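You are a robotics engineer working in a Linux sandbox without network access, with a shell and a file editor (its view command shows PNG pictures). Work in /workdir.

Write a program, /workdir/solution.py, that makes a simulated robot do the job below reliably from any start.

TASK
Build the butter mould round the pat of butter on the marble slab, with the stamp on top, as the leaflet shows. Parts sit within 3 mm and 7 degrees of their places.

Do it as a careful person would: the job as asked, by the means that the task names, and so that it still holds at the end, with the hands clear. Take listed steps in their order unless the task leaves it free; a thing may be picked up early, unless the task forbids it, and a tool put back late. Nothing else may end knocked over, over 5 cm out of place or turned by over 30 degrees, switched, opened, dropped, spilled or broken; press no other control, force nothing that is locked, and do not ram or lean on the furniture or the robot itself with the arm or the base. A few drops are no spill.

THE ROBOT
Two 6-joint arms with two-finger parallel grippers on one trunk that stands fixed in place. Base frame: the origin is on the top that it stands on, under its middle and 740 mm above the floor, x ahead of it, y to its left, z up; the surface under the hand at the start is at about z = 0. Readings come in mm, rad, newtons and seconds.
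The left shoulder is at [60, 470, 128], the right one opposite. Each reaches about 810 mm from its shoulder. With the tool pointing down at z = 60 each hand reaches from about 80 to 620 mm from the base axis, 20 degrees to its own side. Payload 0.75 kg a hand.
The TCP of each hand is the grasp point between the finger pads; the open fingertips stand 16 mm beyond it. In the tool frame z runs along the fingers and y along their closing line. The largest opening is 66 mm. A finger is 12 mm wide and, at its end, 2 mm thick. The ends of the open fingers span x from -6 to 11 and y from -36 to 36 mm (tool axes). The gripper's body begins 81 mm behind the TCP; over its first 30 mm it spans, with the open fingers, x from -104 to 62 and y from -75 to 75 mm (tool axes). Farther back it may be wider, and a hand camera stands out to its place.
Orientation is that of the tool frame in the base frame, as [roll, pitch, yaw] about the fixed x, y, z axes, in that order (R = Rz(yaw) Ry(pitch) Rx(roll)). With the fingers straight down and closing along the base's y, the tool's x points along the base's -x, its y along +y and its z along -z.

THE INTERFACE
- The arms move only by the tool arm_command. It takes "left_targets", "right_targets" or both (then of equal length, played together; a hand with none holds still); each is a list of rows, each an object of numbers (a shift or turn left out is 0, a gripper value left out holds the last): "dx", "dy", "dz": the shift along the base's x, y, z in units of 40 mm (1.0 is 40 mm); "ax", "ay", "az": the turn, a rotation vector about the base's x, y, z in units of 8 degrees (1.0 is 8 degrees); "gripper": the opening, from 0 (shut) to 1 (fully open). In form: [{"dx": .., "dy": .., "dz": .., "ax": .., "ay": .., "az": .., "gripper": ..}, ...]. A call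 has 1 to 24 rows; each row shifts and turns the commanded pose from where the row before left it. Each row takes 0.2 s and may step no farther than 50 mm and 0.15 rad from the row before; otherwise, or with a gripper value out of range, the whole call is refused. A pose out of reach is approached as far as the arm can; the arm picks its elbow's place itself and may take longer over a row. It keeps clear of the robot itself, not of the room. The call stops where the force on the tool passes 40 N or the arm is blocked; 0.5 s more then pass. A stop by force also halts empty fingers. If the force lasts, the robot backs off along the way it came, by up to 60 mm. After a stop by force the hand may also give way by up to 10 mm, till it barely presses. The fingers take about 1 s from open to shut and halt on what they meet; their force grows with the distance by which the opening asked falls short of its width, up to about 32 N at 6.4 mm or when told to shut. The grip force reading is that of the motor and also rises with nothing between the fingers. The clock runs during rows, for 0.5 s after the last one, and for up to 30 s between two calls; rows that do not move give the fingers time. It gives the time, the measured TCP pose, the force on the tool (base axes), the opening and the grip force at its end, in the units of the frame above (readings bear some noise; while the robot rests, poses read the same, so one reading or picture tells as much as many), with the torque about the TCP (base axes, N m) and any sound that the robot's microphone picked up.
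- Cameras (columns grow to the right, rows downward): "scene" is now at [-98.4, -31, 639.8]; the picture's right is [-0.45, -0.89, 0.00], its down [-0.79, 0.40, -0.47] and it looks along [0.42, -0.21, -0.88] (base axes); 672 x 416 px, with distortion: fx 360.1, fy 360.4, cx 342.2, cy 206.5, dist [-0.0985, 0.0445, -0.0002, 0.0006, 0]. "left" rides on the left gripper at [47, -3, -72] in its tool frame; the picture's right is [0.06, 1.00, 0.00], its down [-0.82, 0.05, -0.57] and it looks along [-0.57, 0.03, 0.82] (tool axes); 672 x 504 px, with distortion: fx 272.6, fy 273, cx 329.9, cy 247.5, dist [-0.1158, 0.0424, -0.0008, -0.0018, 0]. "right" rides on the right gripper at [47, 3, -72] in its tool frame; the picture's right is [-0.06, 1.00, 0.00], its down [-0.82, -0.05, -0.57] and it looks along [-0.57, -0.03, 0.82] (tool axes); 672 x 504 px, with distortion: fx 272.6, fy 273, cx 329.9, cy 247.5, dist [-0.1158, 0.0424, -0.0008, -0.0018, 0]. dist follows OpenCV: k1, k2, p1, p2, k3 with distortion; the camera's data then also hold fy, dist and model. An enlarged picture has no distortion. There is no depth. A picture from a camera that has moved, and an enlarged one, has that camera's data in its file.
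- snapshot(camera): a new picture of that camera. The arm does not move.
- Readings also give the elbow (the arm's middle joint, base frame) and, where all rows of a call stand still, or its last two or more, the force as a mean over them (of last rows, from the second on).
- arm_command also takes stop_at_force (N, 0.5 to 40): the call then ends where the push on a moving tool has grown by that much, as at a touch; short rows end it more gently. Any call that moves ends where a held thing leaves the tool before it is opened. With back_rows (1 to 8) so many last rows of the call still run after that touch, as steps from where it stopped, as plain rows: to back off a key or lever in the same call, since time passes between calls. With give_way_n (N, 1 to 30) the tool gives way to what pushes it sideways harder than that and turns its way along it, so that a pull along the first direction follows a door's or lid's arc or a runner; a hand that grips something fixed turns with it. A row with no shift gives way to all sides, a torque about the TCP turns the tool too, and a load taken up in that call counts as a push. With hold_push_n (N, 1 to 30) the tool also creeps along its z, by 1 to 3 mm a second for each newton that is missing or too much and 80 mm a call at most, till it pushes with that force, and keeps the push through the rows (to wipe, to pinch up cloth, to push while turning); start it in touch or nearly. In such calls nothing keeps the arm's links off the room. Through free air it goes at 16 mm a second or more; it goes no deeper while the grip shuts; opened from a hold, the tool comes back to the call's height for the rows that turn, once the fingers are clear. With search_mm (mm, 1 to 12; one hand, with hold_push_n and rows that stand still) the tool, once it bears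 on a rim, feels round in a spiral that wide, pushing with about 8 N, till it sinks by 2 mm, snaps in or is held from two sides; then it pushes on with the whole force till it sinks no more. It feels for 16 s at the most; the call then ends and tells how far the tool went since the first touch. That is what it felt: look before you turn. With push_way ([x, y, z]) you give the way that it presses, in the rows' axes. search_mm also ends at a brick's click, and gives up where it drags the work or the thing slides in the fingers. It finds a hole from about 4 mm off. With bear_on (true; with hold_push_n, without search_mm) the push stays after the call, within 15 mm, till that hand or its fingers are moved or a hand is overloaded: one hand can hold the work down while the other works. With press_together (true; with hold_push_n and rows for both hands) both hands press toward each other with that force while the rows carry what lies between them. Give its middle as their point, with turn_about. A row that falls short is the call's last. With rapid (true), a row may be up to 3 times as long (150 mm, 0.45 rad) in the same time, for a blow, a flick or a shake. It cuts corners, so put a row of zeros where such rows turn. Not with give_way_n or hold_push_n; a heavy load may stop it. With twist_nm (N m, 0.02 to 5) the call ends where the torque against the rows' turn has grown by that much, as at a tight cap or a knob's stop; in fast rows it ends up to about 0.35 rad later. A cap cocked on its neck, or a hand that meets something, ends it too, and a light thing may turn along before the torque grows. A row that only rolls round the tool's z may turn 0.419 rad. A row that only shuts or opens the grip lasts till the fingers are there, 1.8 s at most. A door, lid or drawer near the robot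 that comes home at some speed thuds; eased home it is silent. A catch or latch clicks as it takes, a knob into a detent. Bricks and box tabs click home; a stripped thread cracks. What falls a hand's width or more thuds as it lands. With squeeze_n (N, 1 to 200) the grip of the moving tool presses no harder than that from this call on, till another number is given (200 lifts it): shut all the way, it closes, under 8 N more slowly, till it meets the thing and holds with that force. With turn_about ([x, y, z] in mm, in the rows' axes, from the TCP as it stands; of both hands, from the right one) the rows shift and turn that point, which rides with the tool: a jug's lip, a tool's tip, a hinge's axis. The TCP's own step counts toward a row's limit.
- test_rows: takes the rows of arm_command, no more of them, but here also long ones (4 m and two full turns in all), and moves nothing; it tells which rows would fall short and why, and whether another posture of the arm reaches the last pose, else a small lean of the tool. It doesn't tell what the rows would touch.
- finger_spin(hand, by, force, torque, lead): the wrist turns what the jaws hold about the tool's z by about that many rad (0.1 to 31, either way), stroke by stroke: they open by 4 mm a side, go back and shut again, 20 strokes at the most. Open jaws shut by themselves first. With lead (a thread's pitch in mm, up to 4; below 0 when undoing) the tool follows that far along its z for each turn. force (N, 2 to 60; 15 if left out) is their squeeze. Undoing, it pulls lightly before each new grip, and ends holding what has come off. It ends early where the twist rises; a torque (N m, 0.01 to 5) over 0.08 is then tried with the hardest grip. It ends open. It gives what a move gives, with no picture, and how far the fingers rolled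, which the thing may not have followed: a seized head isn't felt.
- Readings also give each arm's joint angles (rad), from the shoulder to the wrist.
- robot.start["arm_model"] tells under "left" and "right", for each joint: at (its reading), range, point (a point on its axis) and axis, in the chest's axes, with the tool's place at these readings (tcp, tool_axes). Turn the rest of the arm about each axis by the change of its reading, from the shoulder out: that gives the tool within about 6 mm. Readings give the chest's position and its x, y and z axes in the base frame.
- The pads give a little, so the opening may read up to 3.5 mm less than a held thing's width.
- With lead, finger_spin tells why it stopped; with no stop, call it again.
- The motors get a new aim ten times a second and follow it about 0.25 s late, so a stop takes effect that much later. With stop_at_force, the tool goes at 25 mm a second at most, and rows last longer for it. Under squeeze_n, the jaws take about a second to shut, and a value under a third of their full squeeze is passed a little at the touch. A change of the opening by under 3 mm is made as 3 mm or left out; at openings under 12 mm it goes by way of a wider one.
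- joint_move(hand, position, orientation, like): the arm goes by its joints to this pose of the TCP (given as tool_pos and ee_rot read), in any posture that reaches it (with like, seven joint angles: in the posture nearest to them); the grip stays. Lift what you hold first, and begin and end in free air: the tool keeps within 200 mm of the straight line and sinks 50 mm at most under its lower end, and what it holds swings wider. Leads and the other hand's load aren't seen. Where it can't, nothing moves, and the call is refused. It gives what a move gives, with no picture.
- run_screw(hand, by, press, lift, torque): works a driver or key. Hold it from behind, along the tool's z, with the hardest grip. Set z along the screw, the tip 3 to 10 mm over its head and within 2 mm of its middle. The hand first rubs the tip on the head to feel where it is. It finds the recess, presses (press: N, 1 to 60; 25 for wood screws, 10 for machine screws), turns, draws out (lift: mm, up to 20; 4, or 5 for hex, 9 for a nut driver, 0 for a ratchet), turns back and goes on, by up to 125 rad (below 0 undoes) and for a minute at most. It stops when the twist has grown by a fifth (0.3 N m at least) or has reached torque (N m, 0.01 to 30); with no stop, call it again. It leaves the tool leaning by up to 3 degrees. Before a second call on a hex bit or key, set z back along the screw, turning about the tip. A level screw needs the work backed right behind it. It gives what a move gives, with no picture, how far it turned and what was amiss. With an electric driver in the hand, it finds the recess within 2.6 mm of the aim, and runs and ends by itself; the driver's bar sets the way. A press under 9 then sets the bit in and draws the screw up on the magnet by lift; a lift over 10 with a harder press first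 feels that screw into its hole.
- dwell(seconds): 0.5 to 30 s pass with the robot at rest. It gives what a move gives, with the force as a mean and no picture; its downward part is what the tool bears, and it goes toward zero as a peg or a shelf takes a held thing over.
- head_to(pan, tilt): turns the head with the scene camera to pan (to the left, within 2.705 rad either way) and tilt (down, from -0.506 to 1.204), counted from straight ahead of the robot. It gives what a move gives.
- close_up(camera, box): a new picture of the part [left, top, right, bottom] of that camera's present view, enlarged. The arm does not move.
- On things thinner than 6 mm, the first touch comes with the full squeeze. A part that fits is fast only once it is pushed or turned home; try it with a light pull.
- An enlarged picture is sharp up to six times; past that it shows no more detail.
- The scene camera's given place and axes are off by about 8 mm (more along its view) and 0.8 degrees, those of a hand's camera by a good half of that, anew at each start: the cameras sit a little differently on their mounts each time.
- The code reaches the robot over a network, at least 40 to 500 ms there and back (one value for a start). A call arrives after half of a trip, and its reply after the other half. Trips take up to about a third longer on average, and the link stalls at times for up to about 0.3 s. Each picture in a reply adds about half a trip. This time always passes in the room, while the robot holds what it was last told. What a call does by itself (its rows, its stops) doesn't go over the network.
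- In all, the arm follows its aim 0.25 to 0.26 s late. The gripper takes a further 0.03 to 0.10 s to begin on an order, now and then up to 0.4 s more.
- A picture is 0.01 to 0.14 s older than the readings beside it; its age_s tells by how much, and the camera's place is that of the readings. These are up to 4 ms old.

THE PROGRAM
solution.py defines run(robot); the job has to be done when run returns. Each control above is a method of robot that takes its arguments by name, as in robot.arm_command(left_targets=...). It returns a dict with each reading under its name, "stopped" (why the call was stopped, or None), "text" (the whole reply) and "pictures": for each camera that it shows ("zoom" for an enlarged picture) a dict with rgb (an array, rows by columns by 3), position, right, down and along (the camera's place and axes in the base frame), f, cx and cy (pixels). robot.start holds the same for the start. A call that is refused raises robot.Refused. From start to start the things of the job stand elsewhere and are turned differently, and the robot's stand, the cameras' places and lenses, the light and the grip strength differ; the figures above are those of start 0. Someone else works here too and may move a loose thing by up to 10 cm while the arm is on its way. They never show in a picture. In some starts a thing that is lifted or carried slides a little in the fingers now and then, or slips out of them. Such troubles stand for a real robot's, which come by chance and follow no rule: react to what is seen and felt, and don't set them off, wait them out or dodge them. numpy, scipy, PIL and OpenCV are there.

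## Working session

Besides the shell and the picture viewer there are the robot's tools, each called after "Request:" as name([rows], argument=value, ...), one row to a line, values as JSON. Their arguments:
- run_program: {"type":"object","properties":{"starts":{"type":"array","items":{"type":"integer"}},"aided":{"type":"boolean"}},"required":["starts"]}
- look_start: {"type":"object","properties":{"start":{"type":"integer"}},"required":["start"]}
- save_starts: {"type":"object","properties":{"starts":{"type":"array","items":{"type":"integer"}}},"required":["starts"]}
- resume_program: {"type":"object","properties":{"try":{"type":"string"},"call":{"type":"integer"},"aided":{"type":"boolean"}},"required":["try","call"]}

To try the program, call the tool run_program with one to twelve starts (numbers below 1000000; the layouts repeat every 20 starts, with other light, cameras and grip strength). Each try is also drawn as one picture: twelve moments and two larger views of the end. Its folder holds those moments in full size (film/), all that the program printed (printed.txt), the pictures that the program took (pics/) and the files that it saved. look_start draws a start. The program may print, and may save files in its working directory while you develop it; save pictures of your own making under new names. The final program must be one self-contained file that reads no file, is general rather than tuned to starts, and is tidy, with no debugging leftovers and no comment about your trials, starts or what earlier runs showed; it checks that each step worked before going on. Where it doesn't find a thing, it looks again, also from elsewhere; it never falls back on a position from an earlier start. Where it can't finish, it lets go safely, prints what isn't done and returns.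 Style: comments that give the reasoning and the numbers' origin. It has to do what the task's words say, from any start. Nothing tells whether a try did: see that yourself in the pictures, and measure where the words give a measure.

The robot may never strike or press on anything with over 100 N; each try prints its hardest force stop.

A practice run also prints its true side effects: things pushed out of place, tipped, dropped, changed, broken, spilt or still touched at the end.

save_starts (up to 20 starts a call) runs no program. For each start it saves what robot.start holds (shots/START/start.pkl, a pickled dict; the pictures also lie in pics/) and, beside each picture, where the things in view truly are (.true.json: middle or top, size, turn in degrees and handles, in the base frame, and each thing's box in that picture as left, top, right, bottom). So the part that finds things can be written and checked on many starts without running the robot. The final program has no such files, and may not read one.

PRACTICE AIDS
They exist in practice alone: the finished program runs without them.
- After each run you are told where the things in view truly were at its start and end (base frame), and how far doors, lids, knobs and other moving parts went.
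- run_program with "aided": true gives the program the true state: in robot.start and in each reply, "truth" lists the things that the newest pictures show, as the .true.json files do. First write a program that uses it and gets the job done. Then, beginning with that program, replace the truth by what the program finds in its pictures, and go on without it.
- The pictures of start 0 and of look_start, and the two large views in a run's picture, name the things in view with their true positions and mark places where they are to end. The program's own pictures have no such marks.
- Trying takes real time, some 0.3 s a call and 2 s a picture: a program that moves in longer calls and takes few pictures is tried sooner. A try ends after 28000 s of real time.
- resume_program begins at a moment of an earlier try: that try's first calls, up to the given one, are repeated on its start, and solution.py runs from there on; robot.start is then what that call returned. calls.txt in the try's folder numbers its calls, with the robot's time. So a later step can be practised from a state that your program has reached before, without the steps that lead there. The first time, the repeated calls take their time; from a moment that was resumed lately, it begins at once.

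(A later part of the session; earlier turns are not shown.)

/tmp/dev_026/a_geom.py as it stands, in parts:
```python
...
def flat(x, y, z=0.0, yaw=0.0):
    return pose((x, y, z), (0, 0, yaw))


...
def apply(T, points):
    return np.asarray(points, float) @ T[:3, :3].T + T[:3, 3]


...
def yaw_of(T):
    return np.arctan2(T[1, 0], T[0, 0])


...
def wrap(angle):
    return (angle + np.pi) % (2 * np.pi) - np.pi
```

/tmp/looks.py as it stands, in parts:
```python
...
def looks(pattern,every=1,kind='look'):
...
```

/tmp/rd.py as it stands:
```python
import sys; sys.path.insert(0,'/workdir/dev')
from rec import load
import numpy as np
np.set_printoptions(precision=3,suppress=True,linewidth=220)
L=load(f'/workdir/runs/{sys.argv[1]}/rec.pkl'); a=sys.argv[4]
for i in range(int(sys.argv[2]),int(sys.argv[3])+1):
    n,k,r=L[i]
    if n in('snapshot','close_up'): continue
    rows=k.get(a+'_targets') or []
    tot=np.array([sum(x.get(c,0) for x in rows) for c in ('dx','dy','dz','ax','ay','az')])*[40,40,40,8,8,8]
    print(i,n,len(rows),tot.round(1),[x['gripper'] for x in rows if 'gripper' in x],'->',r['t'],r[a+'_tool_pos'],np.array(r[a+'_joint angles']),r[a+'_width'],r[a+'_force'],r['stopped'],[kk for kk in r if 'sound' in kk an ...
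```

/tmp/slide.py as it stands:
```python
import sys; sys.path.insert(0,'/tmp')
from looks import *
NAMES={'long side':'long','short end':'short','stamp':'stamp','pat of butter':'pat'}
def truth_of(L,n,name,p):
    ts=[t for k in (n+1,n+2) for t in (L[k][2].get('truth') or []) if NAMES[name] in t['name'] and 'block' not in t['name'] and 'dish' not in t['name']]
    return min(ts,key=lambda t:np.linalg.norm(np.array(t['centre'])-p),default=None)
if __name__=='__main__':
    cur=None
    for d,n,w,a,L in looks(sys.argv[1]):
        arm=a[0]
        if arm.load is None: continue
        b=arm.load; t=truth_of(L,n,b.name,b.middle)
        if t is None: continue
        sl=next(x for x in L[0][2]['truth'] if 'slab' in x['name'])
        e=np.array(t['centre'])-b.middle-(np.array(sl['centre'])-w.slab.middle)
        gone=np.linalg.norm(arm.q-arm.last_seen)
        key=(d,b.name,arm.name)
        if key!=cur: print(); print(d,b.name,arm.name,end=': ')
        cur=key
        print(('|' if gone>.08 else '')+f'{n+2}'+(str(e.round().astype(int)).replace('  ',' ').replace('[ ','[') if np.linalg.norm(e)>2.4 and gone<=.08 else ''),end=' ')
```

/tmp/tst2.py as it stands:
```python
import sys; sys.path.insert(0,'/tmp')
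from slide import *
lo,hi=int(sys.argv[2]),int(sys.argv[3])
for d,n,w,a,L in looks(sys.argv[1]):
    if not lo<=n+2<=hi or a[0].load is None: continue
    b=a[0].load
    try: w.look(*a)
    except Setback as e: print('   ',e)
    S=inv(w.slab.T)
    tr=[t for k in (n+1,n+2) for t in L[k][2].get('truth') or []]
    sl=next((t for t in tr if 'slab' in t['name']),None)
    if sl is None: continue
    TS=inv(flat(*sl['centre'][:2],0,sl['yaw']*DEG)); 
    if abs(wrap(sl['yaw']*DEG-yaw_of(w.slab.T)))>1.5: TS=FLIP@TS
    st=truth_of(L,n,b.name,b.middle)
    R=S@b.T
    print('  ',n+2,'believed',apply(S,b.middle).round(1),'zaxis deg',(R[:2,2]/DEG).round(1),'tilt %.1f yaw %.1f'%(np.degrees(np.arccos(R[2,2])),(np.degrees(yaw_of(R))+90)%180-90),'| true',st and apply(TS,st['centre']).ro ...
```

```bash
cd /workdir; python3 /tmp/score.py 026; for s in 56 26; do echo == $s; grep -nE "PLAN|PUT|SETBACK|AGAIN|ABSENT|search|inspect|SLID|lean" runs/026_start$s/log.txt | cut -c1-200 | tail -32; done
```

```text
026_start23 293 butter:0.0/0 stamp:0.0/1 side+:0.7/0 side-:0.4/0 end+:0.4/1 end-:0.4/1 again 0 absent 0 setb 0
026_start24 319 butter:1.0/0 stamp:1.4/1 side+:0.3/0 side-:0.7/0 end+:0.5/0 end-:0.6/0 again 0 absent 0 setb 0
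026_start25 305 butter:1.0/0 stamp:1.0/0 side+:0.4/0 side-:0.6/0 end+:0.2/1 end-:0.9/1 again 0 absent 0 setb 0
026_start26 411 butter:1.0/1 stamp:1.0/0 side+:1.2/1 side-:0.3/1 end+:0.4/2 end-:1.1/2 again 0 absent 6 setb 2
026_start56 437 butter:1.4/0 stamp:1.0/0 side+:0.3/0 side-:1.1/0 end+:0.9/0 end-:0.4/0 again 0 absent 0 setb 2
026_start57 336 butter:0.0/0 stamp:1.0/0 side+:1.4/0 side-:1.7/0 end+:0.4/0 end-:0.7/0 again 0 absent 0 setb 0
026_start58 314 butter:0.0/0 stamp:1.4/0 side+:1.5/0 side-:0.8/0 end+:2.0/0 end-:1.0/1 again 0 absent 0 setb 0
026_start59 318 butter:0.0/0 stamp:1.0/1 side+:0.4/0 side-:0.4/0 end+:0.9/0 end-:1.5/1 again 0 absent 0 setb 0
== 56
20:[15] PLAN pat of butter left 0.4 True 45 [328.61  43.96  24.01] 
39:[35] PLAN pat of butter left 0.3 True 45 [329.58  43.7   24.01] held
56:[53] PUT pat of butter [ 0.5   0.89  0.32  0.16 -0.1  -0.29] pat [ 0.5   0.89 24.32]
57:[53] PLAN long side right 1.2 True 11 [298.6   49.71  14.02] 
72:[70] PLAN long side right 1.4 True 11 [298.85  49.83  14.01] held
101:[102] PUT long side [ 0.04  0.59 -0.12  0.15  0.17  0.01] pat [ 0.47  0.65 24.23]
102:[102] PLAN long side right 2.3 True 11 [358.36  38.21  14.1 ] 
115:[118] PLAN long side right 1.6 True 11 [358.72  38.06  14.1 ] held
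146:[155] PUT long side [-0.99 -0.24 -0.08 -0.04  0.1   0.  ] pat [ 0.58  0.6  24.14]
147:[155] PLAN short end left 0.2 True 8 [336.78  88.09  24.11] 
162:[173] PLAN short end left 0.2 True 8 [336.73  88.07  24.11] held
203:[206] PUT short end [ 0.69  0.12  0.08  0.19  0.26 -0.56] pat [ 0.47  0.71 24.16]
204:[206] PLAN short end left 0.6 True 8 [319.98  -0.27  24.17] 
217:[221] PLAN short end left 0.5 True 8 [320.06   0.07  24.15] held
259:[253] PUT short end [-0.12 -0.04 -0.23 -0.22 -0.03 -0.12] pat [ 0.4   0.72 24.22]
260:[253] PLAN stamp left 0.8 True 27 [328.24  43.93  60.17] 
273:[268] PLAN stamp left 0.3 True 27 [328.24  43.93  60.17] held
326:[309] SETBACK the stamp has come down on something
355:[314] inspect [-1.15  1.14 -2.5   1.53 -0.18  0.37]
361:[319] PLAN stamp left 0.3 True 27 [328.27  44.    60.25] held
404:[349] SETBACK the stamp has come down on something
433:[354] inspect [ 0.39  0.44 -2.57  0.6  -0.1   1.2 ]
439:[359] PLAN stamp left 0.7 False 27 [160.   0.   0.] held
455:[376] PLAN stamp left 0.3 True 27 [328.28  43.94  60.29] 
469:[393] PLAN stamp left 0.2 True 27 [331.75  42.15  60.3 ] held
513:[424] lean 0.0 0
516:[429] PUT stamp [-0.01  0.35 -0.75  0.03 -1.14  0.03] pat [ 0.68  0.22 24.  ]
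== 26
92:[93] PUT long side [-0.74 -0.09  0.19 -0.2  -0.06 -0.24] pat [ 0.79 -0.14 24.03]
93:[93] PLAN long side right 0.8 True 11 [232.23   7.79  14.04] 
106:[109] PLAN long side right 0.5 True 11 [232.31   7.96  14.04] held
136:[146] PUT long side [-0.12 -0.35 -0.11 -0.11  0.17  0.2 ] pat [ 0.77 -0.49 24.12]
137:[146] PLAN short end left 0.2 True 8 [194.35  46.99  24.11] 
151:[162] PLAN short end left 1.1 True 8 [210.07 -42.83  24.09] held
209:[212] PUT short end [-0.44 -0.45  0.05  0.45 -0.09  0.39] pat [ 0.81 -0.18 24.13]
210:[212] PLAN short end left 0.3 True 8 [194.46  46.98  24.18] 
223:[228] PLAN short end left 0.1 True 8 [193.61  47.17  24.18] held
265:[261] PUT short end [ 0.26  0.38 -0.   -0.33 -0.01  0.03] pat [ 0.57 -0.49 23.99]
266:[261] PLAN stamp right 0.6 True 27 [202.03   2.61  60.18] 
269:[266]   look right surprise [-0.87  1.09 -0.06  0.35 -0.35 -0.16] slab:21/21,0/0 block:34/39,0/0 side:7/7,0/0 side:16/17,0/0 end:9/9,0/0 butter:7/7,0/0 stamp:0/76,0/50 ABSENT stamp
271:[266]   look right surprise [ 1.12 -5.02 -7.35 -1.83  0.48 -0.76] slab:21/21,0/0 block:33/38,0/0 side:8/8,0/0 side:15/16,0/0 end:9/9,0/0 end:2/2,0/0 butter:7/7,0/0 stamp:0/74,0/69 ABSENT stamp
272:[266] SETBACK not seen where expected: stamp
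278:[274] search stamp [-54.44 -73.11  20.  ] right
297:[279] search stamp [  27.66 -110.35   28.01] right
318:[284] PLAN stamp right 0.7 True 27 [202.46   0.36  60.18] 
335:[304] PLAN stamp right 0.3 True 27 [202.46   0.36  60.18] held
344:[314] SLID [-3.04  1.55 -5.3 ]
349:[317] SLID [ 0.24 -0.89 -4.52]
350:[317]   look right surprise [-0.18  0.2  -0.16  0.07  0.08  0.04] slab:73/74,117/117 block:15/15,13/27 side:19/19,18/22 side:35/35,46/48 end:4/23,7/13 end:0/0,6/6 butter:0/0,0/3 stamp:19/29,11/25 
356:[321] SLID [ 0.37  1.84 -2.91]
372:[333]   look right surprise [ 0.51 -0.12 -0.03  0.06 -0.02  0.05] slab:76/77,117/117 block:15/15,7/20 side:29/29,12/14 side:39/55,46/49 end:4/12,7/10 end:3/4,6/6 butter:0/0,1/2 stamp:12/38,19/23 A
382:[340]   look right surprise [-0.03 -0.26  0.14 -0.11 -0.04 -0.09] slab:48/51,67/68 block:12/12,6/19 side:26/27,10/11 side:11/28,29/40 end:7/24,6/17 end:6/6,0/0 butter:0/1,1/2 stamp:11/31,7/17 ABSE
384:[340]   look right surprise [-0.17 -0.19  0.12 -0.1   0.01 -0.12] slab:48/50,66/68 block:12/12,6/19 side:25/26,10/11 side:39/56,29/40 end:12/23,9/17 end:5/5,0/0 stamp:13/31,6/17 ABSENT stamp
385:[340] SETBACK not seen where expected: stamp
414:[345] inspect [-10.35  -3.09   3.42  -4.91  20.85  -3.57]
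420:[350] PLAN stamp right 0.6 True 27 [201.98   2.64  60.31] held
476:[392] lean -1.1913663332008646 0
480:[395] lean 0.5530813631947886 1.6496524339307435
484:[398] lean -0.12881076224379484 -0.20583172245676096
486:[403] PUT stamp [-0.63  0.1  -1.14 -0.22 -0.75  0.06] pat [ 0.31 -0.7  24.  ]
```

```bash
cd /workdir; sed -n 273,327p runs/026_start56/log.txt | cut -c1-230; python3 /tmp/tst2.py runs/026_start56 268 312 2>&1 | grep -v "^\[" | cut -c1-220
```

```text
[268] PLAN stamp left 0.3 True 27 [328.24  43.93  60.17] held
[268] route 30 100 0.12 7.0 [38, 35]
[271]   look left surprise [ 1.    4.    1.09 -0.1  -0.28 -0.11] slab:55/55,70/70 block:7/8,38/38 block:8/14,0/0 side:7/7,38/39 side:7/7,20/20 end:0/0,11/12 end:12/12,5/6 butter:2/4,21/21 stamp:40/61,32/34 
[271]       TRUTH butter stamp [342.0, 52.0, 155.0] yaw 81.0 tilt 1
[271] stage (-3, 0, -5, 0, 7)
[272]     move [-4.31 -4.75  2.51 -1.03  0.51 -0.26] -0.6
[273]     move [-0.36  0.73  0.1   0.25 -0.   -0.14] -0.6
[275]   look left surprise [ 0.42 -0.13  0.41  0.19 -0.23  0.08] slab:55/55,75/76 block:10/10,33/33 block:5/10,0/0 side:7/7,41/43 side:29/29,21/21 end:0/0,10/11 end:14/14,6/6 butter:2/4,3/3 stamp:34/40,23/24 
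[275]       TRUTH butter stamp [337.0, 54.0, 129.0] yaw 79.0 tilt 7
[275] steer [-0.44  1.38 -0.27  0.86  0.61  0.69]
[276]     move [-0.81 -1.48  2.57 -0.26  0.21  0.12] -2.9
[277]     move [-0.93 -1.49  2.26 -0.38  0.35 -0.24] 0.0
[278]     move [ 1.27  1.16  0.85  0.16 -0.06 -0.2 ] -0.2
[279]     move [-0.98 -1.22  4.07 -0.34  0.34 -0.08] -0.9
[281]   look left surprise [-0.27  0.31 -0.05  0.01 -0.05 -0.03] slab:54/54,74/75 block:10/11,35/35 block:5/10,0/0 side:25/26,39/42 side:9/9,22/22 end:0/0,11/12 end:14/14,7/7 butter:3/5,4/4 stamp:34/40,25/26 
[281] steer [-1.05 -2.3   4.04 -1.21 -0.08 -1.08]
[282]     move [ 1.69  1.19 -4.94  0.45 -0.63  0.09] 0.7
[283]     move [ 1.15  0.8  -1.85  0.44 -0.39  0.08] -3.9
[285]   look left surprise [-0.37  0.25  0.18  0.11  0.02 -0.11] slab:56/56,77/78 block:8/8,34/34 block:5/10,0/0 side:7/7,41/43 side:28/28,20/21 end:0/0,12/12 end:13/14,6/6 butter:1/3,3/3 stamp:32/40,22/23 
[285] steer [ 0.39  1.38 -1.76  1.47  0.44  1.16]
[285] stage (-3, 0, 4.7, 0, 7)
[286]     move [-1.02 -0.72  2.5   0.05  0.59 -0.01] 0.3
[287]     move [-0.19 -0.32 -0.45 -0.27  0.12 -0.04] -0.6
[289]   look left surprise [ 0.83 -0.4  -0.12 -0.09 -0.02  0.11] slab:56/56,79/81 block:9/9,32/32 block:4/11,0/0 side:27/27,40/43 side:29/29,17/17 end:0/0,12/13 end:9/19,5/6 butter:1/1,2/2 stamp:19/22,21/23 
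[289]       TRUTH butter stamp [338.0, 55.0, 119.0] yaw 79.0 tilt 6
[289] steer [ 1.14 -0.62 -0.64 -1.14 -0.74 -1.07]
[290]     move [ 0.65  0.73 -0.64  0.16 -0.14  0.28] -0.6
[292]   look left surprise [-0.05  0.29  0.09 -0.05  0.03 -0.06] slab:55/55,80/82 block:8/9,31/31 block:4/9,0/0 side:27/27,41/43 side:29/29,18/18 end:0/0,7/8 end:11/16,5/6 butter:1/2,2/2 stamp:20/22,22/23 
[292] steer [ 0.51  0.42 -0.77  0.04 -0.17  0.3 ]
[292] stage (0, 0, 4.7, 0, 7)
[293]     move [-0.39  0.55  0.29  0.11  0.08  0.17] 0.5
[295]   look left surprise [-0.03 -0.32 -0.17  0.06  0.04 -0.01] slab:57/57,78/79 block:9/9,32/32 block:4/10,0/0 side:26/27,40/43 side:29/29,19/19 end:0/0,12/13 end:20/21,6/6 butter:0/0,1/1 stamp:20/22,22/23 
[295] steer [-0.32  0.84  0.52  0.16 -0.06  0.14]
[295] stage (-0.3, 0, 8.5, 0, 1)
[296]     move [ 0.27  0.79 -1.51  0.17  0.06 -0.13] -2.1
[298]   look left surprise [-0.59  0.16  0.06 -0.16  0.01 -0.01] slab:58/58,80/82 block:5/7,29/29 block:5/12,0/0 side:27/27,43/44 side:29/29,17/17 end:0/0,18/19 end:23/24,6/6 stamp:20/22,18/20 
[298]       TRUTH butter stamp [337.0, 53.0, 110.0] yaw 80.0 tilt 2
[298] steer [ 0.21  0.24 -1.51 -0.27 -0.72  0.44]
[298] stage (0, -2, -4, -9, 0)
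[299]     move [-0.66 -1.21  1.64 -0.22  0.28 -0.35] -0.1
[300]     move [-0.32 -0.69  0.61 -0.33  0.28 -0.31] 0.3
[302]   look left surprise [-0.36 -0.56 -0.36 -0.03 -0.11  0.04] slab:57/57,75/77 block:7/10,28/29 block:1/10,0/0 side:28/28,44/45 side:29/29,12/13 end:0/0,17/20 end:15/15,4/4 butter:1/1,1/1 stamp:21/22,22/23 
[302] steer [-0.78  0.03  0.91 -0.24  0.91 -0.97]
[302] stage (0, -2, 4.2, -9, 0)
[303]     move [-0.    0.73 -0.74  0.17  0.13 -0.13] 0.2
[305]   look left surprise [ 0.03  0.09  0.43 -0.08  0.05  0.1 ] slab:35/35,75/77 block:5/8,26/26 block:0/8,0/0 side:28/28,47/49 side:29/29,23/24 end:1/1,19/21 end:22/23,3/3 stamp:19/22,11/12 
[305] steer [-0.64  0.89 -1.18  0.52  0.42  0.  ]
[305] stage (0, 0, 4.2, -9, 0)
[306]     move [-1.06 -0.86  1.46 -0.1   0.28  0.14] -0.5
[308]   look left surprise [ 0.11 -0.23 -0.59 -0.01 -0.03  0.01] slab:27/27,74/76 block:5/8,26/26 block:1/10,0/0 side:27/27,46/49 side:29/29,13/14 end:1/1,20/21 end:21/22,2/2 stamp:19/22,12/12 
[308] steer [-0.81 -0.61  1.99 -0.09  0.37  0.1 ]
[308] stage (0, 0, 10, -4, 0)
[309]     move [-2.05 -2.28  7.41 -0.5   0.46  0.24] 8.3
[309] SETBACK the stamp has come down on something
[311] route 0 0 0.12 7.2 [27, 40]
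```

```bash
cd /workdir; sed -n 335,386p runs/026_start26/log.txt | cut -c1-250; python3 /tmp/tst2.py runs/026_start26 304 342 2>&1 | grep -v "^\[" | cut -c1-220
```

```text
[304] PLAN stamp right 0.3 True 27 [202.46   0.36  60.18] held
[304] route 100 100 0 -8.5 [7, 35]
[308]   look right surprise [-3.56 -2.19  1.42 -1.38  0.17  0.17] slab:73/76,104/105 block:17/17,21/36 side:5/7,20/21 side:28/30,38/40 end:9/9,16/16 end:0/0,6/6 butter:0/0,5/5 stamp:27/40,10/30 
[308]       TRUTH butter stamp [213.0, -11.0, 130.0] yaw -79.0 tilt 3
[308] stage (-3, 0, -5, 0, 7)
[309]     move [10.91 -3.16  3.39 -1.43 -2.31  0.77] 2.4
[310]     move [-1.64 -1.4  -3.34  0.11  0.54 -0.24] 1.5
[311]     move [ 1.65  3.06 -1.4   0.41  0.15  0.19] -2.4
[312]     move [ 2.46  1.98 -0.76  0.14 -0.2   0.18] -0.3
[314] SLID [-3.04  1.55 -5.3 ]
[314]   look right surprise [ 1.54  1.    0.38 -0.06 -0.66  0.25] slab:74/75,116/118 block:17/17,13/27 side:27/27,16/19 side:32/33,36/47 end:0/11,7/13 end:0/0,6/6 butter:0/0,2/2 stamp:12/25,14/22 
[314]       TRUTH butter stamp [202.0, 2.0, 115.0] yaw -81.0 tilt 15
[314] steer [ 5.98  3.11 -7.63  0.07  0.01 -3.  ]
[315]     move [ 1.27  0.7   0.07 -0.09 -0.02  0.02] -2.9
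[317] SLID [ 0.24 -0.89 -4.52]
[317]   look right surprise [-0.18  0.2  -0.16  0.07  0.08  0.04] slab:73/74,117/117 block:15/15,13/27 side:19/19,18/22 side:35/35,46/48 end:4/23,7/13 end:0/0,6/6 butter:0/0,0/3 stamp:19/29,11/25 ABSENT short end
[317]       TRUTH butter stamp [205.0, -2.0, 123.0] yaw -78.0 tilt 15
[317]   look right surprise [-0.44  0.23 -0.3   0.11  0.17 -0.  ] slab:74/74,117/117 block:15/15,11/27 side:12/12,19/21 side:34/34,46/47 end:6/13,5/10 end:0/0,6/6 butter:0/0,0/3 stamp:18/32,13/23 
[317] steer [ 2.42 -0.13 -4.25  0.4  -1.76 -0.03]
[318]     move [-1.67 -0.68 -1.37  0.05 -0.14 -0.02] -3.3
[319]     move [-0.21 -0.6   0.12  0.03 -0.14  0.12] -2.9
[321] SLID [ 0.37  1.84 -2.91]
[321]   look right surprise [ 0.41  0.16  0.1  -0.04 -0.09  0.  ] slab:69/70,118/118 block:15/15,15/28 side:9/9,19/22 side:33/33,46/48 end:9/11,9/13 end:0/0,6/6 butter:0/0,1/4 stamp:31/41,13/25 
[321] steer [ 1.79 -0.72 -2.12  1.34 -2.67 -0.61]
[321] stage (-3, 0, 4.7, 0, 7)
[322]     move [ 0.49 -0.31 -0.83 -0.05 -0.03  0.04] -3.0
[324]   look right surprise [-0.07  0.04  0.24  0.02  0.02  0.  ] slab:68/69,120/120 block:14/14,9/24 side:23/23,19/21 side:33/33,43/47 end:11/26,9/12 end:1/2,6/6 butter:0/0,1/3 stamp:15/30,8/19 
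[324] steer [ 0.17 -0.39 -1.29  0.02  0.1   0.39]
[324] stage (0, 0, 4.7, 0, 7)
[325]     move [-0.14 -0.43  0.28  0.04  0.13  0.54] -2.6
[327]   look right surprise [ 0.11 -0.22 -0.08 -0.04  0.    0.13] slab:68/69,120/120 block:14/14,9/26 side:17/17,19/21 side:34/34,44/47 end:10/12,9/13 end:1/2,6/6 butter:0/0,1/3 stamp:16/30,10/18 
[327] steer [-0.89  0.03  0.39  0.23  0.01  0.44]
[327] stage (-0.3, 0, 8.5, 0, 1)
[328]     move [ 1.23  0.63  1.06 -0.13 -0.05 -0.17] 0.3
[330]   look right surprise [-0.47  0.31 -0.05  0.    0.05 -0.12] slab:76/76,120/120 block:14/14,7/20 side:29/29,22/25 side:38/39,46/49 end:5/11,7/11 end:3/3,6/6 butter:0/0,1/1 stamp:18/21,7/14 
[330] steer [-0.17  1.53  2.16  0.66  0.3   0.17]
[331]     move [-0.24  0.38  0.31  0.29 -0.08  0.15] -0.2
[333]   look right surprise [ 0.51 -0.12 -0.03  0.06 -0.02  0.05] slab:76/77,117/117 block:15/15,7/20 side:29/29,12/14 side:39/55,46/49 end:4/12,7/10 end:3/4,6/6 butter:0/0,1/2 stamp:12/38,19/23 ABSENT stamp
[333]   look right surprise [ 0.07  0.09 -0.19  0.16  0.14 -0.01] slab:76/76,116/117 block:15/15,5/21 side:29/30,11/14 side:39/39,47/49 end:11/11,8/11 end:3/3,6/6 butter:0/0,1/2 stamp:17/22,9/14 
[333] steer [-0.06  0.65  1.55  0.05 -1.    0.56]
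[333] stage (0, -2, -4, -9, 0)
[334]     move [-0.21  0.22  0.14 -0.17 -0.06 -0.14] 0.6
[336]   look right surprise [ 0.41 -0.33 -0.15 -0.18 -0.09  0.08] slab:50/51,108/109 block:11/11,8/19 side:11/12,8/9 side:13/30,40/40 end:6/13,6/9 end:4/4,0/0 butter:0/1,1/2 stamp:26/36,8/10 
[336] steer [ 1.56 -0.52 -1.2  -0.49  0.25 -0.39]
[336] stage (0, -2, 4.2, -9, 0)
[337]     move [-0.77 -1.13  1.59 -0.16  0.01 -0.13] 0.4
[338]     move [-0.7  -0.52  1.52  0.09 -0.15 -0.29] 1.0
[340]   look right surprise [-0.03 -0.26  0.14 -0.11 -0.04 -0.09] slab:48/51,67/68 block:12/12,6/19 side:26/27,10/11 side:11/28,29/40 end:7/24,6/17 end:6/6,0/0 butter:0/1,1/2 stamp:11/31,7/17 ABSENT short end stamp
[340]       TRUTH butter stamp [200.0, -4.0, 107.0] yaw -75.0 tilt 21
[340]   look right surprise [-0.17 -0.19  0.12 -0.1   0.01 -0.12] slab:48/50,66/68 block:12/12,6/19 side:25/26,10/11 side:39/56,29/40 end:12/23,9/17 end:5/5,0/0 stamp:13/31,6/17 ABSENT stamp
[340] SETBACK not seen where expected: stamp
[342] route 0 0 0.12 4.0 [17, 40]
```

```bash
cd /workdir; python3 /tmp/tst2.py runs/026_start56 268 352 2>&1 | tail -30 | cut -c1-220; cat /tmp/slide.py; ls runs/026_start56 | head -20
```

```text
import sys; sys.path.insert(0,'/tmp')
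from looks import *
NAMES={'long side':'long','short end':'short','stamp':'stamp','pat of butter':'pat'}
def truth_of(L,n,name,p):
    ts=[t for k in (n+1,n+2) for t in (L[k][2].get('truth') or []) if NAMES[name] in t['name'] and 'block' not in t['name'] and 'dish' not in t['name']]
    return min(ts,key=lambda t:np.linalg.norm(np.array(t['centre'])-p),default=None)
if __name__=='__main__':
    cur=None
    for d,n,w,a,L in looks(sys.argv[1]):
        arm=a[0]
        if arm.load is None: continue
        b=arm.load; t=truth_of(L,n,b.name,b.middle)
        if t is None: continue
        sl=next(x for x in L[0][2]['truth'] if 'slab' in x['name'])
        e=np.array(t['centre'])-b.middle-(np.array(sl['centre'])-w.slab.middle)
        gone=np.linalg.norm(arm.q-arm.last_seen)
        key=(d,b.name,arm.name)
        if key!=cur: print(); print(d,b.name,arm.name,end=': ')
        cur=key
        print(('|' if gone>.08 else '')+f'{n+2}'+(str(e.round().astype(int)).replace('  ',' ').replace('[ ','[') if np.linalg.norm(e)>2.4 and gone<=.08 else ''),end=' ')
calls.txt
dbg_011_001_fit.jpg
dbg_012_002_fit.jpg
dbg_013_003_fit.jpg
dbg_014_004_fit.jpg
dbg_015_005_fit.jpg
dbg_019_006_look.jpg
dbg_022_007_look.jpg
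dbg_025_008_look.jpg
dbg_030_009_look.jpg
dbg_035_010_look.jpg
dbg_038_011_look.jpg
dbg_041_012_look.jpg
dbg_046_013_look.jpg
dbg_049_014_look.jpg
dbg_053_015_look.jpg
dbg_058_016_look.jpg
dbg_061_017_look.jpg
dbg_065_018_look.jpg
dbg_070_019_look.jpg
```

```bash
cd /workdir; cat /tmp/looks.py; ls runs/026_start56 | grep -v dbg_; ls runs/026_start56 | grep -E "dbg_(30|29)"
```

```text
"""iterate over the recorded looks of runs: yields (run, n, world, arm, focus, views, truth)"""
import sys,glob,pickle; sys.path.insert(0,'/workdir/dev')
from i_job import *
import states
from rec import load
DEBUG.out='/tmp/dump'; DEBUG.save=False
class Fake:
    truth=None;n=0
    def __init__(s,calls): s.calls=list(calls)
    def __getattr__(s,name):
        def call(**kw):
            n,k,r=s.calls.pop(0); assert n==name,(n,name); return r
        return call
DEBUG.robot=Fake([])
def fix(w,L,R):
    for arm in w.arms:
        arm.side=np.sign(arm.joints.shoulder[1]); arm.robot=R
        if 'table_tint' in globals(): arm.camera.table=table_tint(L[0][2]['pictures'][arm.name])
    if 'table_tint' in globals(): w.head.table=table_tint(next(r['pictures']['scene'] for n,k,r in L if n=='snapshot' and 'scene' in r['pictures']))
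def looks(pattern,every=1,kind='look'):
    for d in sorted(glob.glob('/workdir/runs/'+pattern)):
        try: S=load(d+'/states.pkl')
        except FileNotFoundError: continue
        L=load(d+'/rec.pkl')
        for n,k,b in [s for s in S if s[1]==kind][::every]:
            R=Fake(L[n+1:n+12]); w,a=states.loads(b,R); fix(w,L,R)
            if n+2>=len(L) or any(b.leeway is None for b in w.things): continue
            yield d.split('/')[-1],n,w,a,L
calls.txt
film
film.png
log.txt
pics
printed.txt
rec.pkl
solution.py
states.pkl
dbg_292_078_look.jpg
dbg_295_079_look.jpg
dbg_298_080_look.jpg
dbg_302_081_look.jpg
dbg_305_082_look.jpg
dbg_308_083_look.jpg
```

```bash
cd /workdir; python3 /tmp/tst2.py 026_start56 268 352 2>&1 | grep believed | cut -c1-220; echo;  python3 /tmp/tst2.py 026_start26 300 342 2>&1 | grep believed | cut -c1-220
```

```text
   268 believed [-192.1  154.1   67.4] zaxis deg [-0.7  0.9] tilt 1.1 yaw 9.8 | true [-191.5  153.1   67. ] 0 10.0 closing [ 0.16 -0.99 -0.  ]
   271 believed [  0.6  -4.2 153.5] zaxis deg [-0.6 -0.7] tilt 0.9 yaw 1.1 | true [  0.5  -3.  155. ] 1 1.0 closing [ 0.01 -1.   -0.03]
   275 believed [  1.2   1.  127.4] zaxis deg [ 7.6 -0.9] tilt 7.7 yaw 0.7 | true [  1.8   1.3 129. ] 7 -1.0 closing [-0.02 -1.   -0.02]
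   281 believed [  0.8  -1.7 131.8] zaxis deg [6.9 1.2] tilt 7.0 yaw -1.1 | true [  1.2  -0.8 133. ] 7 -1.0 closing [-0.03 -1.    0.  ]
   285 believed [  1.7   0.7 125.8] zaxis deg [ 7.4 -1.5] tilt 7.6 yaw 1.2 | true [  1.8   1.3 128. ] 7 0.0 closing [-0.01 -1.   -0.03]
   289 believed [  2.1  -0.1 117.2] zaxis deg [6.3 1.2] tilt 6.4 yaw -1.1 | true [  3.    0.5 119. ] 6 -1.0 closing [-0.03 -1.    0.  ]
   292 believed [  1.8   0.4 117.1] zaxis deg [ 6.8 -0. ] tilt 6.8 yaw 0.3 | true [  1.8   1.3 119. ] 7 0.0 closing [-0.01 -1.   -0.02]
   295 believed [  4.3   0.8 118.5] zaxis deg [ 6.9 -0.2] tilt 6.9 yaw 0.1 | true [  4.8   1.9 120. ] 7 0.0 closing [-0.01 -1.   -0.02]
   298 believed [  0.8   0.4 108.7] zaxis deg [0.3 0.3] tilt 0.4 yaw 0.4 | true [  0.8   1.2 110. ] 2 0.0 closing [-0.01 -1.   -0.02]
   302 believed [ -0.9   4.  112.3] zaxis deg [0.9 9.2] tilt 9.3 yaw -1.1 | true [ -0.9   4.9 114. ] 8 -1.0 closing [-0.03 -0.99  0.14]
   305 believed [ -0.7   4.1 101.9] zaxis deg [0.4 8.4] tilt 8.5 yaw -0.1 | true [  0.1   5.1 104. ] 8 -1.0 closing [-0.01 -0.99  0.13]
   308 believed [ -1.    5.4 105.3] zaxis deg [0.4 9. ] tilt 9.1 yaw 0.0 | true [ -0.1   6.1 107. ] 8 0.0 closing [-0.01 -0.99  0.14]
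   322 believed [ -1.    3.2 138.4] zaxis deg [-1.7 -2.1] tilt 2.7 yaw 1.3 | true [ -0.7   3.9 140. ] 3 0.0 closing [ 0.   -1.   -0.03]
   325 believed [  3.   -0.7 128.1] zaxis deg [6.6 0.9] tilt 6.6 yaw -1.1 | true [  3.1  -0.5 130. ] 7 -2.0 closing [-0.03 -1.    0.01]
   328 believed [  2.   -0.2 126.6] zaxis deg [ 7.1 -0.4] tilt 7.1 yaw 0.4 | true [  3.    0.5 128. ] 7 -1.0 closing [-0.01 -1.   -0.01]
   331 believed [  1.3   0.3 117.3] zaxis deg [ 6.7 -0.4] tilt 6.7 yaw -0.2 | true [  1.8   1.3 119. ] 7 -1.0 closing [-0.02 -1.   -0.  ]
   334 believed [  3.4  -0.3 119.5] zaxis deg [ 7.3 -0. ] tilt 7.4 yaw 0.0 | true [  3.9   0.7 121. ] 8 -1.0 closing [-0.02 -1.    0.  ]
   337 believed [  1.9  -0.2 108.9] zaxis deg [0.1 0.6] tilt 0.6 yaw 0.1 | true [  2.    0.3 111. ] 1 -1.0 closing [-0.01 -1.    0.  ]
   341 believed [ -0.5   3.8 113.4] zaxis deg [0.5 9.2] tilt 9.2 yaw -0.9 | true [  0.3   4.1 115. ] 8 -2.0 closing [-0.02 -0.99  0.15]
   344 believed [ -0.4   3.8 101.6] zaxis deg [0.7 8.2] tilt 8.3 yaw 0.5 | true [  0.3   4.1 103. ] 8 -1.0 closing [-0.01 -0.99  0.15]
   348 believed [ -0.3   5.8 103.7] zaxis deg [-0.1  8.7] tilt 8.7 yaw -0.1 | true [ -0.1   6.1 106. ] 9 -1.0 closing [-0.03 -0.99  0.16]

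   304 believed [-24.4 269.7  71.9] zaxis deg [ 1.4 -1.1] tilt 1.8 yaw 77.5 | true [-32.3 269.4  69. ] 0 79.0 closing [-0.95 -0.3   0.02]
   308 believed [ -3.3  -3.8 143.6] zaxis deg [-6.3 -1.8] tilt 6.6 yaw 0.6 | true [ -3.9  -5.5 130. ] 3 2.0 closing [ 0.48 -0.88  0.06]
   314 believed [  7.1   3.1 119.4] zaxis deg [ 7.  -0.1] tilt 7.0 yaw -3.0 | true [ 10.7   3.4 115. ] 15 0.0 closing [ 0.47 -0.88 -0.02]
   317 believed [  2.2  -0.3 123.2] zaxis deg [ 5.2 -0.4] tilt 5.3 yaw -0.0 | true [  6.2   1.  123. ] 15 3.0 closing [ 0.52 -0.85 -0.03]
   321 believed [  1.7  -1.4 125.5] zaxis deg [ 4.3 -1.3] tilt 4.5 yaw -0.6 | true [  6.2   1.  127. ] 13 3.0 closing [ 0.52 -0.85 -0.03]
   324 believed [  1.5  -0.4 116.7] zaxis deg [ 7.1 -0. ] tilt 7.1 yaw 0.4 | true [  5.4   2.2 119. ] 11 5.0 closing [ 0.53 -0.85 -0.04]
   327 believed [  4.5  -0.1 118.5] zaxis deg [ 7.  -0.2] tilt 7.0 yaw 0.4 | true [  8.5   2.7 120. ] 11 5.0 closing [ 0.53 -0.85 -0.04]
   330 believed [  2.5   1.2 112.3] zaxis deg [ 1.3 -0.7] tilt 1.5 yaw 0.2 | true [  6.6   3.  113. ] 16 4.0 closing [ 0.53 -0.85  0.02]
   333 believed [  2.7   0.6 111.7] zaxis deg [-0.  -0.1] tilt 0.1 yaw 0.6 | true [  6.4   2.  112. ] 16 4.0 closing [ 0.53 -0.85  0.03]
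   336 believed [  2.4   3.2 110.3] zaxis deg [0.3 9.4] tilt 9.5 yaw -0.4 | true [  5.9   5.1 112. ] 17 6.0 closing [ 0.52 -0.84  0.17]
   340 believed [ -0.    3.4 104.8] zaxis deg [-0.1  8.9] tilt 8.9 yaw -0.3 | true [  5.    6.3 107. ] 21 6.0 closing [ 0.52 -0.84  0.16]
```

View /workdir/runs/026_start56/dbg_308_083_look.jpg

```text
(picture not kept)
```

```bash
cd /workdir; cat > /tmp/bias.py <<'E'
import sys; sys.path.insert(0,'/tmp')
from slide import *
import collections
rows=collections.defaultdict(list)
for pat in sys.argv[1:]:
  for d,n,w,a,L in looks(pat):
    arm=a[0]
    if arm.load is None: continue
    b=arm.load
    gone=np.linalg.norm(arm.q-arm.last_seen)
    if gone>.08: continue
    t=truth_of(L,n,b.name,b.middle)
    tr=[t_ for k in (n+1,n+2) for t_ in L[k][2].get('truth') or []]
    sl=next((t_ for t_ in tr if 'slab' in t_['name']),None)
    if t is None or sl is None: continue
    TS=inv(flat(*sl['centre'][:2],0,sl['yaw']*DEG))
    if abs(wrap(sl['yaw']*DEG-yaw_of(w.slab.T)))>1.5: TS=FLIP@TS
    p=apply(inv(w.slab.T),b.middle)
    if np.abs(p[:2]).max()>70: continue
    e=apply(TS,t['centre'])-p
    eb=w.slab.T[:3,:3]@e
    eh=arm.hand.T[:3,:3].T@eb
    rows[(b.name,d,arm.name)].append(np.r_[eb,eh])
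for k in sorted(rows):
    v=np.array(rows[k]); print(k,len(v),'base',np.median(v[:,:3],0).round(1),'hand',np.median(v[:,3:],0).round(1))
for name in NAMES:
    v=np.array([np.median(rows[k],0) for k in rows if k[0]==name]); print(name,v.mean(0).round(2),v.std(0).round(2))
E
python3 /tmp/bias.py '026_*' '024_*' 2>&1 | tail -75
```

```text
('long side', '024_start22', 'right') 6 base [-0.2 -0.4  0.4] hand [-0.2  0.1 -0.5]
('long side', '024_start41', 'right') 9 base [ 0.5 -0.5  0.1] hand [ 0.5 -0.5 -0.1]
('long side', '024_start47', 'right') 6 base [-0.4 -0.2 -0. ] hand [ 0.3  0.2 -0.1]
('long side', '024_start48', 'right') 8 base [-1. -0. -0.] hand [-0.6 -0.2  0. ]
('long side', '026_start23', 'right') 6 base [ 0.3 -0.2 -0.1] hand [ 0.2 -0.3  0. ]
('long side', '026_start24', 'right') 7 base [ 0.2  0.1 -0.1] hand [-0.  -0.   0.1]
('long side', '026_start25', 'right') 6 base [-0.4 -0.5  0.3] hand [ 0.3 -0.  -0.4]
('long side', '026_start26', 'right') 8 base [-0.2  0.1 -0.1] hand [-0.1  0.1  0.1]
('long side', '026_start56', 'right') 7 base [0.1 0.4 0.1] hand [-0.3 -0.   0. ]
('long side', '026_start57', 'right') 6 base [-0.4 -0.4 -0. ] hand [0.2 0.4 0. ]
('long side', '026_start58', 'left') 3 base [-0.6 -0.7  0.2] hand [-0.7 -0.6 -0.1]
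('long side', '026_start58', 'right') 3 base [-0.4 -0.6  0.2] hand [ 0.6  0.4 -0.2]
('long side', '026_start59', 'right') 5 base [-0.   0.   0.5] hand [-0.   0.  -0.5]
('pat of butter', '024_start22', 'left') 3 base [-1.1 -0.9  1.7] hand [ 0.6 -1.1 -1.7]
('pat of butter', '024_start41', 'left') 6 base [ 0.8 -0.1  1.1] hand [-0.4  0.8 -1. ]
('pat of butter', '024_start47', 'left') 6 base [-0.7  0.   0.7] hand [ 0.6  0.6 -0.6]
('pat of butter', '024_start48', 'left') 3 base [-0.1  0.3  0.9] hand [-0.1 -0.1 -1. ]
('pat of butter', '026_start23', 'left') 3 base [-0.   0.2  1.1] hand [ 0.2 -0.  -1.1]
('pat of butter', '026_start24', 'left') 3 base [-0.6 -0.7  0.9] hand [ 0.1 -0.9 -0.9]
('pat of butter', '026_start25', 'left') 2 base [-0.3  0.4  2.3] hand [ 0.4 -0.3 -2.3]
('pat of butter', '026_start26', 'left') 3 base [-0.3  0.7  1.2] hand [ 0.6 -0.1 -1.2]
('pat of butter', '026_start56', 'left') 2 base [0.4 0.7 1.9] hand [ 0.6  0.2 -2. ]
('pat of butter', '026_start57', 'left') 2 base [-0.2  0.1  2.4] hand [-0.4 -0.1 -2.4]
('pat of butter', '026_start58', 'left') 2 base [ 0.1 -0.4  1.7] hand [-0.3  0.1 -1.7]
('pat of butter', '026_start59', 'left') 2 base [-0.2 -0.3  1.1] hand [-0.3 -0.1 -1.1]
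('short end', '024_start22', 'left') 5 base [ 0.3 -0.6 -0.2] hand [-0.5  0.4  0.4]
('short end', '024_start22', 'right') 6 base [-0.1 -0.9 -0. ] hand [ 0.8 -0.2 -0.4]
('short end', '024_start41', 'left') 6 base [-1.  -1.  -1.1] hand [-1.  1.  1.]
('short end', '024_start41', 'right') 5 base [ 0.3 -0.7 -0.4] hand [-0.3 -0.7  0.3]
('short end', '024_start47', 'left') 5 base [-0.2 -0.1  0.2] hand [-0.1 -0.3 -0.1]
('short end', '024_start47', 'right') 7 base [-1.1  0.2 -0.1] hand [ 0.9 -0.3  0.1]
('short end', '024_start48', 'left') 6 base [-0.2  0.1 -0.1] hand [-0.2 -0.1 -0.3]
('short end', '024_start48', 'right') 5 base [-1.5 -0.   0.4] hand [ 1.4  0.  -0.6]
('short end', '026_start23', 'left') 9 base [ 0.  -0.4  0.1] hand [ 0.1 -0.4 -0.1]
('short end', '026_start24', 'left') 12 base [-0.3  0.5 -0.2] hand [-0.2  0.2  0.1]
('short end', '026_start25', 'left') 10 base [-1.1 -0.   0.4] hand [ 1.1  0.  -0.5]
('short end', '026_start26', 'left') 12 base [-0.6 -0.3  0. ] hand [ 0.3 -0.  -0. ]
('short end', '026_start56', 'left') 10 base [ 0.1  0.3 -0. ] hand [-0.   0.4 -0. ]
('short end', '026_start57', 'left') 5 base [-0.2 -0.5  0.4] hand [ 0.2 -0.5 -0.4]
('short end', '026_start57', 'right') 5 base [-0.1 -0.4 -0.2] hand [ 0.2 -0.3  0.2]
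('short end', '026_start58', 'left') 12 base [-0.3 -0.4 -0.4] hand [ 0.3 -0.4  0.4]
('short end', '026_start59', 'left') 13 base [-1.   0.3  0.7] hand [ 1.  -0.5 -0.7]
('stamp', '024_start22', 'right') 6 base [ 0.2 -0.4  1.4] hand [ 0.4 -0.  -1.3]
('stamp', '024_start41', 'right') 10 base [ 0.2 -0.9  0.3] hand [-0.7 -0.6 -0.2]
('stamp', '024_start47', 'right') 5 base [-1.   0.1  1.5] hand [ 0.4  0.8 -1.5]
('stamp', '024_start48', 'right') 5 base [-0.2 -0.2  0.2] hand [ 0.3  0.1 -0.3]
('stamp', '026_start23', 'right') 4 base [ 0.4 -0.   1.1] hand [-0.2 -0.4 -1.1]
('stamp', '026_start24', 'right') 4 base [0.3 0.  0.7] hand [ 0.  -0.4 -0.6]
('stamp', '026_start25', 'right') 4 base [-1.6 -0.4  1.6] hand [ 0.6  1.  -1.9]
('stamp', '026_start26', 'right') 14 base [-1.2  0.9  1.8] hand [-0.4  0.4 -1.5]
('stamp', '026_start56', 'left') 16 base [-0.7  0.4  1.6] hand [-0.1 -0.7 -1.8]
('stamp', '026_start57', 'right') 5 base [-0.1 -0.6  0.5] hand [-0.1  0.6 -0.5]
('stamp', '026_start58', 'left') 5 base [-1.  -0.5  0.6] hand [-0.9  0.5 -0.7]
('stamp', '026_start59', 'right') 4 base [-0.1  0.   1. ] hand [-0.2  0.1 -1. ]
long side [-0.18 -0.22  0.11  0.02 -0.02 -0.11] [0.38 0.31 0.19 0.38 0.29 0.21]
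short end [-0.41 -0.24 -0.02  0.23 -0.1  -0.04] [0.52 0.42 0.4  0.62 0.41 0.43]
stamp [-0.39 -0.13  1.01 -0.07  0.11 -1.02] [0.63 0.47 0.53 0.43 0.54 0.56]
pat of butter [-0.18  0.01  1.42  0.13 -0.09 -1.42] [0.48 0.48 0.54 0.41 0.51 0.56]
```

```bash
cd /workdir; sed -n 266,338p runs/026_start26/log.txt | cut -c1-260 | grep -v "^\[27[49]\]   look\|guess"; python3 /tmp/rd.py runs/026_start26 300 310 right; ls runs/026_start26 | grep -E "dbg_(30[48])"
```

```text
[261] PLAN stamp right 0.6 True 27 [202.03   2.61  60.18] 
[261] route 0 0 0.12 7.2 [27, 40]
[262] route 0 0 0.12 1.7 [40, 27]
[266]   look right surprise [-0.87  1.09 -0.06  0.35 -0.35 -0.16] slab:21/21,0/0 block:34/39,0/0 side:7/7,0/0 side:16/17,0/0 end:9/9,0/0 butter:7/7,0/0 stamp:0/76,0/50 ABSENT stamp
[266]       TRUTH butter stamp [-55.0, -82.0, 28.0] yaw 178.0 tilt 0
[266]   look right surprise [ 1.12 -5.02 -7.35 -1.83  0.48 -0.76] slab:21/21,0/0 block:33/38,0/0 side:8/8,0/0 side:15/16,0/0 end:9/9,0/0 end:2/2,0/0 butter:7/7,0/0 stamp:0/74,0/69 ABSENT stamp
[266] SETBACK not seen where expected: stamp
[268] route 0 0 0.12 6.6 [27, 40]
[271] fit slab(126, 127) long side(51, 51) long side(48, 49) short end(16, 17) short end(9, 9) pat of butter(30, 30)
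[272] fit long block(103, 128)
[273] fit small block(80, 134)
[274] fit stamp(0, 136)
[274] search stamp [-54.44 -73.11  20.  ] right
[274] route 0 0 0.12 12.0 [40, 40]
[278]   look right surprise [-3.15  0.85 -1.32 -0.38  1.54  1.01] stamp:56/57,75/89 
[278]   look right surprise [ -0.53   4.55 -11.8    0.84   1.33   0.93] stamp:27/51,23/71 
[278]   look right surprise [ 0.48  3.89  3.66  0.29 -3.07  2.05] stamp:28/35,7/56 
[278]   look right surprise [-3.01  8.2  -0.37 -0.33  0.36  6.79] stamp:26/39,28/62 
[278]   look right surprise [-3.03  0.83 -0.95 -0.39  1.52  1.02] stamp:56/57,76/89 
[278]   look right surprise [-10.8   -2.84  -2.6   -1.58   3.13   0.89] stamp:25/30,59/59 
[278]   look right surprise [-10.69  -2.87  -2.39  -1.57   3.1    0.87] stamp:25/30,58/59 
[278]   look right surprise [-12.11  -0.65  -3.62  -0.42   3.57   0.3 ] stamp:24/30,59/60 
[278] route 0 0 0.12 12.0 [40, 40]
[279] search stamp [  27.66 -110.35   28.01] right
[279] route 0 0 0.12 12.0 [40, 40]
[283]   look right surprise [ 0.8   0.08 -1.12  0.04 -0.29 -0.1 ] block:43/47,0/0 side:8/8,0/0 stamp:26/29,2/35 
[283]   look right surprise [-3.5   1.95 -1.86 -0.11 -0.33  0.29] block:44/48,0/0 side:8/8,0/0 stamp:19/47,11/59 
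[283]   look right surprise [ 0.13  3.68 -1.69 -0.09 -0.37  0.01] block:44/48,0/0 side:8/8,0/0 stamp:24/50,3/53 
[283]   look right surprise [ 4.2  -2.52 -1.42 -0.04 -0.41 -0.53] block:44/48,0/0 side:7/7,0/0 stamp:23/44,1/51 
[283]   look right surprise [-0.15 -1.58 -2.33 -0.21  0.51 -0.18] block:44/47,0/0 side:7/7,0/0 stamp:34/37,35/41 
[283]   look right surprise [-2.07 -0.91  1.6   0.73  0.32 -0.13] block:43/46,0/0 side:7/7,0/0 stamp:14/19,36/37 
[283]   look right surprise [ 0.53 -0.41  0.56  0.48  0.67 -0.17] block:43/46,0/0 side:7/7,0/0 stamp:33/36,34/41 
[283]   look right surprise [-2.66  0.73 -1.6  -0.05 -0.3   0.2 ] block:43/47,0/0 side:8/8,0/0 stamp:11/18,37/38 
[283]   look right surprise [-21.49  27.28  26.08  -3.25  -3.39  -1.4 ] block:10/11,0/0 stamp:0/63,0/66 
[283] route 0 0 0.12 12.0 [40, 40]
[284] PLAN stamp right 0.7 True 27 [202.46   0.36  60.18] 
[284] route 0 100 0 2.8 [40, 16]
[289]   look right surprise [-0.34 -4.04  2.24 -0.56 -0.32 -0.32] stamp:72/78,25/31 
[290]     move [-0.52  5.45  0.43 -1.92 -0.28 -0.21] 1.9
[291]     move [ 1.06  0.77 -1.49  0.14  0.05  0.07] -1.3
[293]   look right surprise [-0.09  0.81 -1.04 -0.11 -0.   -0.15] stamp:80/85,19/19 
[293] steer [ 0.87  1.23 -2.79  0.29  0.66  0.04]
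[294]     move [-1.74 -0.58 -0.34  0.32  0.05 -0.24] 1.8
[296]   look right surprise [-1.3  -0.4   0.2   0.14 -0.06 -0.04] stamp:90/100,23/27 
[296] steer [-3.57 -0.47  0.25  0.16  0.24 -0.32]
[297]     move [ 0.09  1.11  1.43 -0.13 -0.03  0.07] 0.0
[299]   look right surprise [ 0.33 -0.25 -0.06  0.04  0.03  0.17] stamp:84/98,17/20 
[299] steer [ 0.25  0.82  1.06 -0.11  0.15  0.04]
[301] gripped 26.5 21.7
[304]   look right surprise [ 1.01 -0.22 -4.57  0.06  0.12  0.23] stamp:68/76,23/23 
[304]       TRUTH butter stamp [-54.0, -82.0, 69.0] yaw 178.0 tilt 0
[304] in hand [ 0.15 -0.02  0.85 -0.2  -0.05 -0.27]
[304] PLAN stamp right 0.3 True 27 [202.46   0.36  60.18] held
[304] route 100 100 0 -8.5 [7, 35]
[308]   look right surprise [-3.56 -2.19  1.42 -1.38  0.17  0.17] slab:73/76,104/105 block:17/17,21/36 side:5/7,20/21 side:28/30,38/40 end:9/9,16/16 end:0/0,6/6 butter:0/0,5/5 stamp:27/40,10/30 
[308]       TRUTH butter stamp [213.0, -11.0, 130.0] yaw -79.0 tilt 3
dbg_304_097_look.jpg
dbg_308_098_look.jpgTraceback (most recent call last):
  File "/tmp/rd.py", line 5, in <module>
    L=load(f'/workdir/runs/{sys.argv[1]}/rec.pkl'); a=sys.argv[4]
  File "/workdir/dev/rec.py", line 14, in load
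    f=open(path,'rb'); out=[]
FileNotFoundError: [Errno 2] No such file or directory: '/workdir/runs/runs/026_start26/rec.pkl'
```

```bash
cd /workdir; python3 /tmp/rd.py 026_start26 300 311 right; grep -n "" runs/026_start26/calls.txt | sed -n 300,312p | cut -c1-200
```

```text
300 arm_command 2 [-0.  -0.5  3.2  0.6  0.1  0.1] [] -> 511.9 [-43.8, -87.4, 50.9] [ 1.958  0.281  0.     1.834 -0.283  1.063 -1.611] 52.0 [1.6, -1.3, -0.6] None []
301 arm_command 2 [0 0 0 0 0 0] [0.0] -> 513.5 [-43.8, -87.3, 51.0] [ 1.958  0.279  0.     1.834 -0.283  1.063 -1.611] 26.5 [-0.8, 1.8, -0.3] None []
302 arm_command 9 [ 0.2  1.2 46.9  0.8  0.2 -0.5] [] -> 516.2 [-43.2, -86.4, 91.7] [ 1.958  0.223  0.     1.766 -0.271  1.187 -1.641] 26.5 [-0.3, 0.4, -3.8] None []
305 arm_command 24 [ 129.9  -42.7  127.    17.9   17.8 -140.2] [] -> 525.3 [85.7, -128.0, 228.1] [ 1.531 -0.091  0.     1.679 -0.061  1.501  0.311] 26.0 [0.8, -3.1, -3.6] None []
306 arm_command 23 [ 136.   109.2  -62.     5.6   16.5 -116.3] [] -> 530.7 [221.1, -20.8, 164.4] [1.196 0.353 0.    1.307 0.079 1.388 2.016] 25.3 [-1.4, -6.0, -1.6] None []
309 arm_command 10 [ -6.8  17.6 -13.6 -10.8  -5.7  -1. ] [] -> 535.7 [216.1, -1.2, 154.6] [ 1.281  0.522  0.     1.066 -0.077  1.592  2.119] 25.3 [-2.1, -7.5, 2.4] None []
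310 arm_command 5 [  1.  -12.1  -4.8  -3.1   1.   -1.2] [] -> 537.6 [217.7, -11.7, 149.9] [ 1.272  0.531  0.     1.07  -0.079  1.635  2.131] 25.3 [-0.8, -3.1, 1.5] None []
311 arm_command 4 [-3.4  3.4 18.2  2.5 -0.3  0.4] [] -> 539.2 [213.1, -9.4, 151.3] [ 1.279  0.531  0.     1.065 -0.072  1.637  2.129] 25.3 [-0.1, 1.1, -2.4] None []
300:300 511.9 s arm_command
301:301 513.5 s arm_command
302:302 516.2 s arm_command
303:303 516.5 s snapshot
304:304 517.0 s close_up
305:305 525.3 s arm_command
306:306 530.7 s arm_command
307:307 531.0 s snapshot
308:308 531.6 s close_up
309:309 535.7 s arm_command
310:310 537.6 s arm_command
311:311 539.2 s arm_command
312:312 540.9 s arm_command
```

View /workdir/runs/026_start26/dbg_308_098_look.jpg

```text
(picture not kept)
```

View /workdir/runs/026_start26/dbg_304_097_look.jpg

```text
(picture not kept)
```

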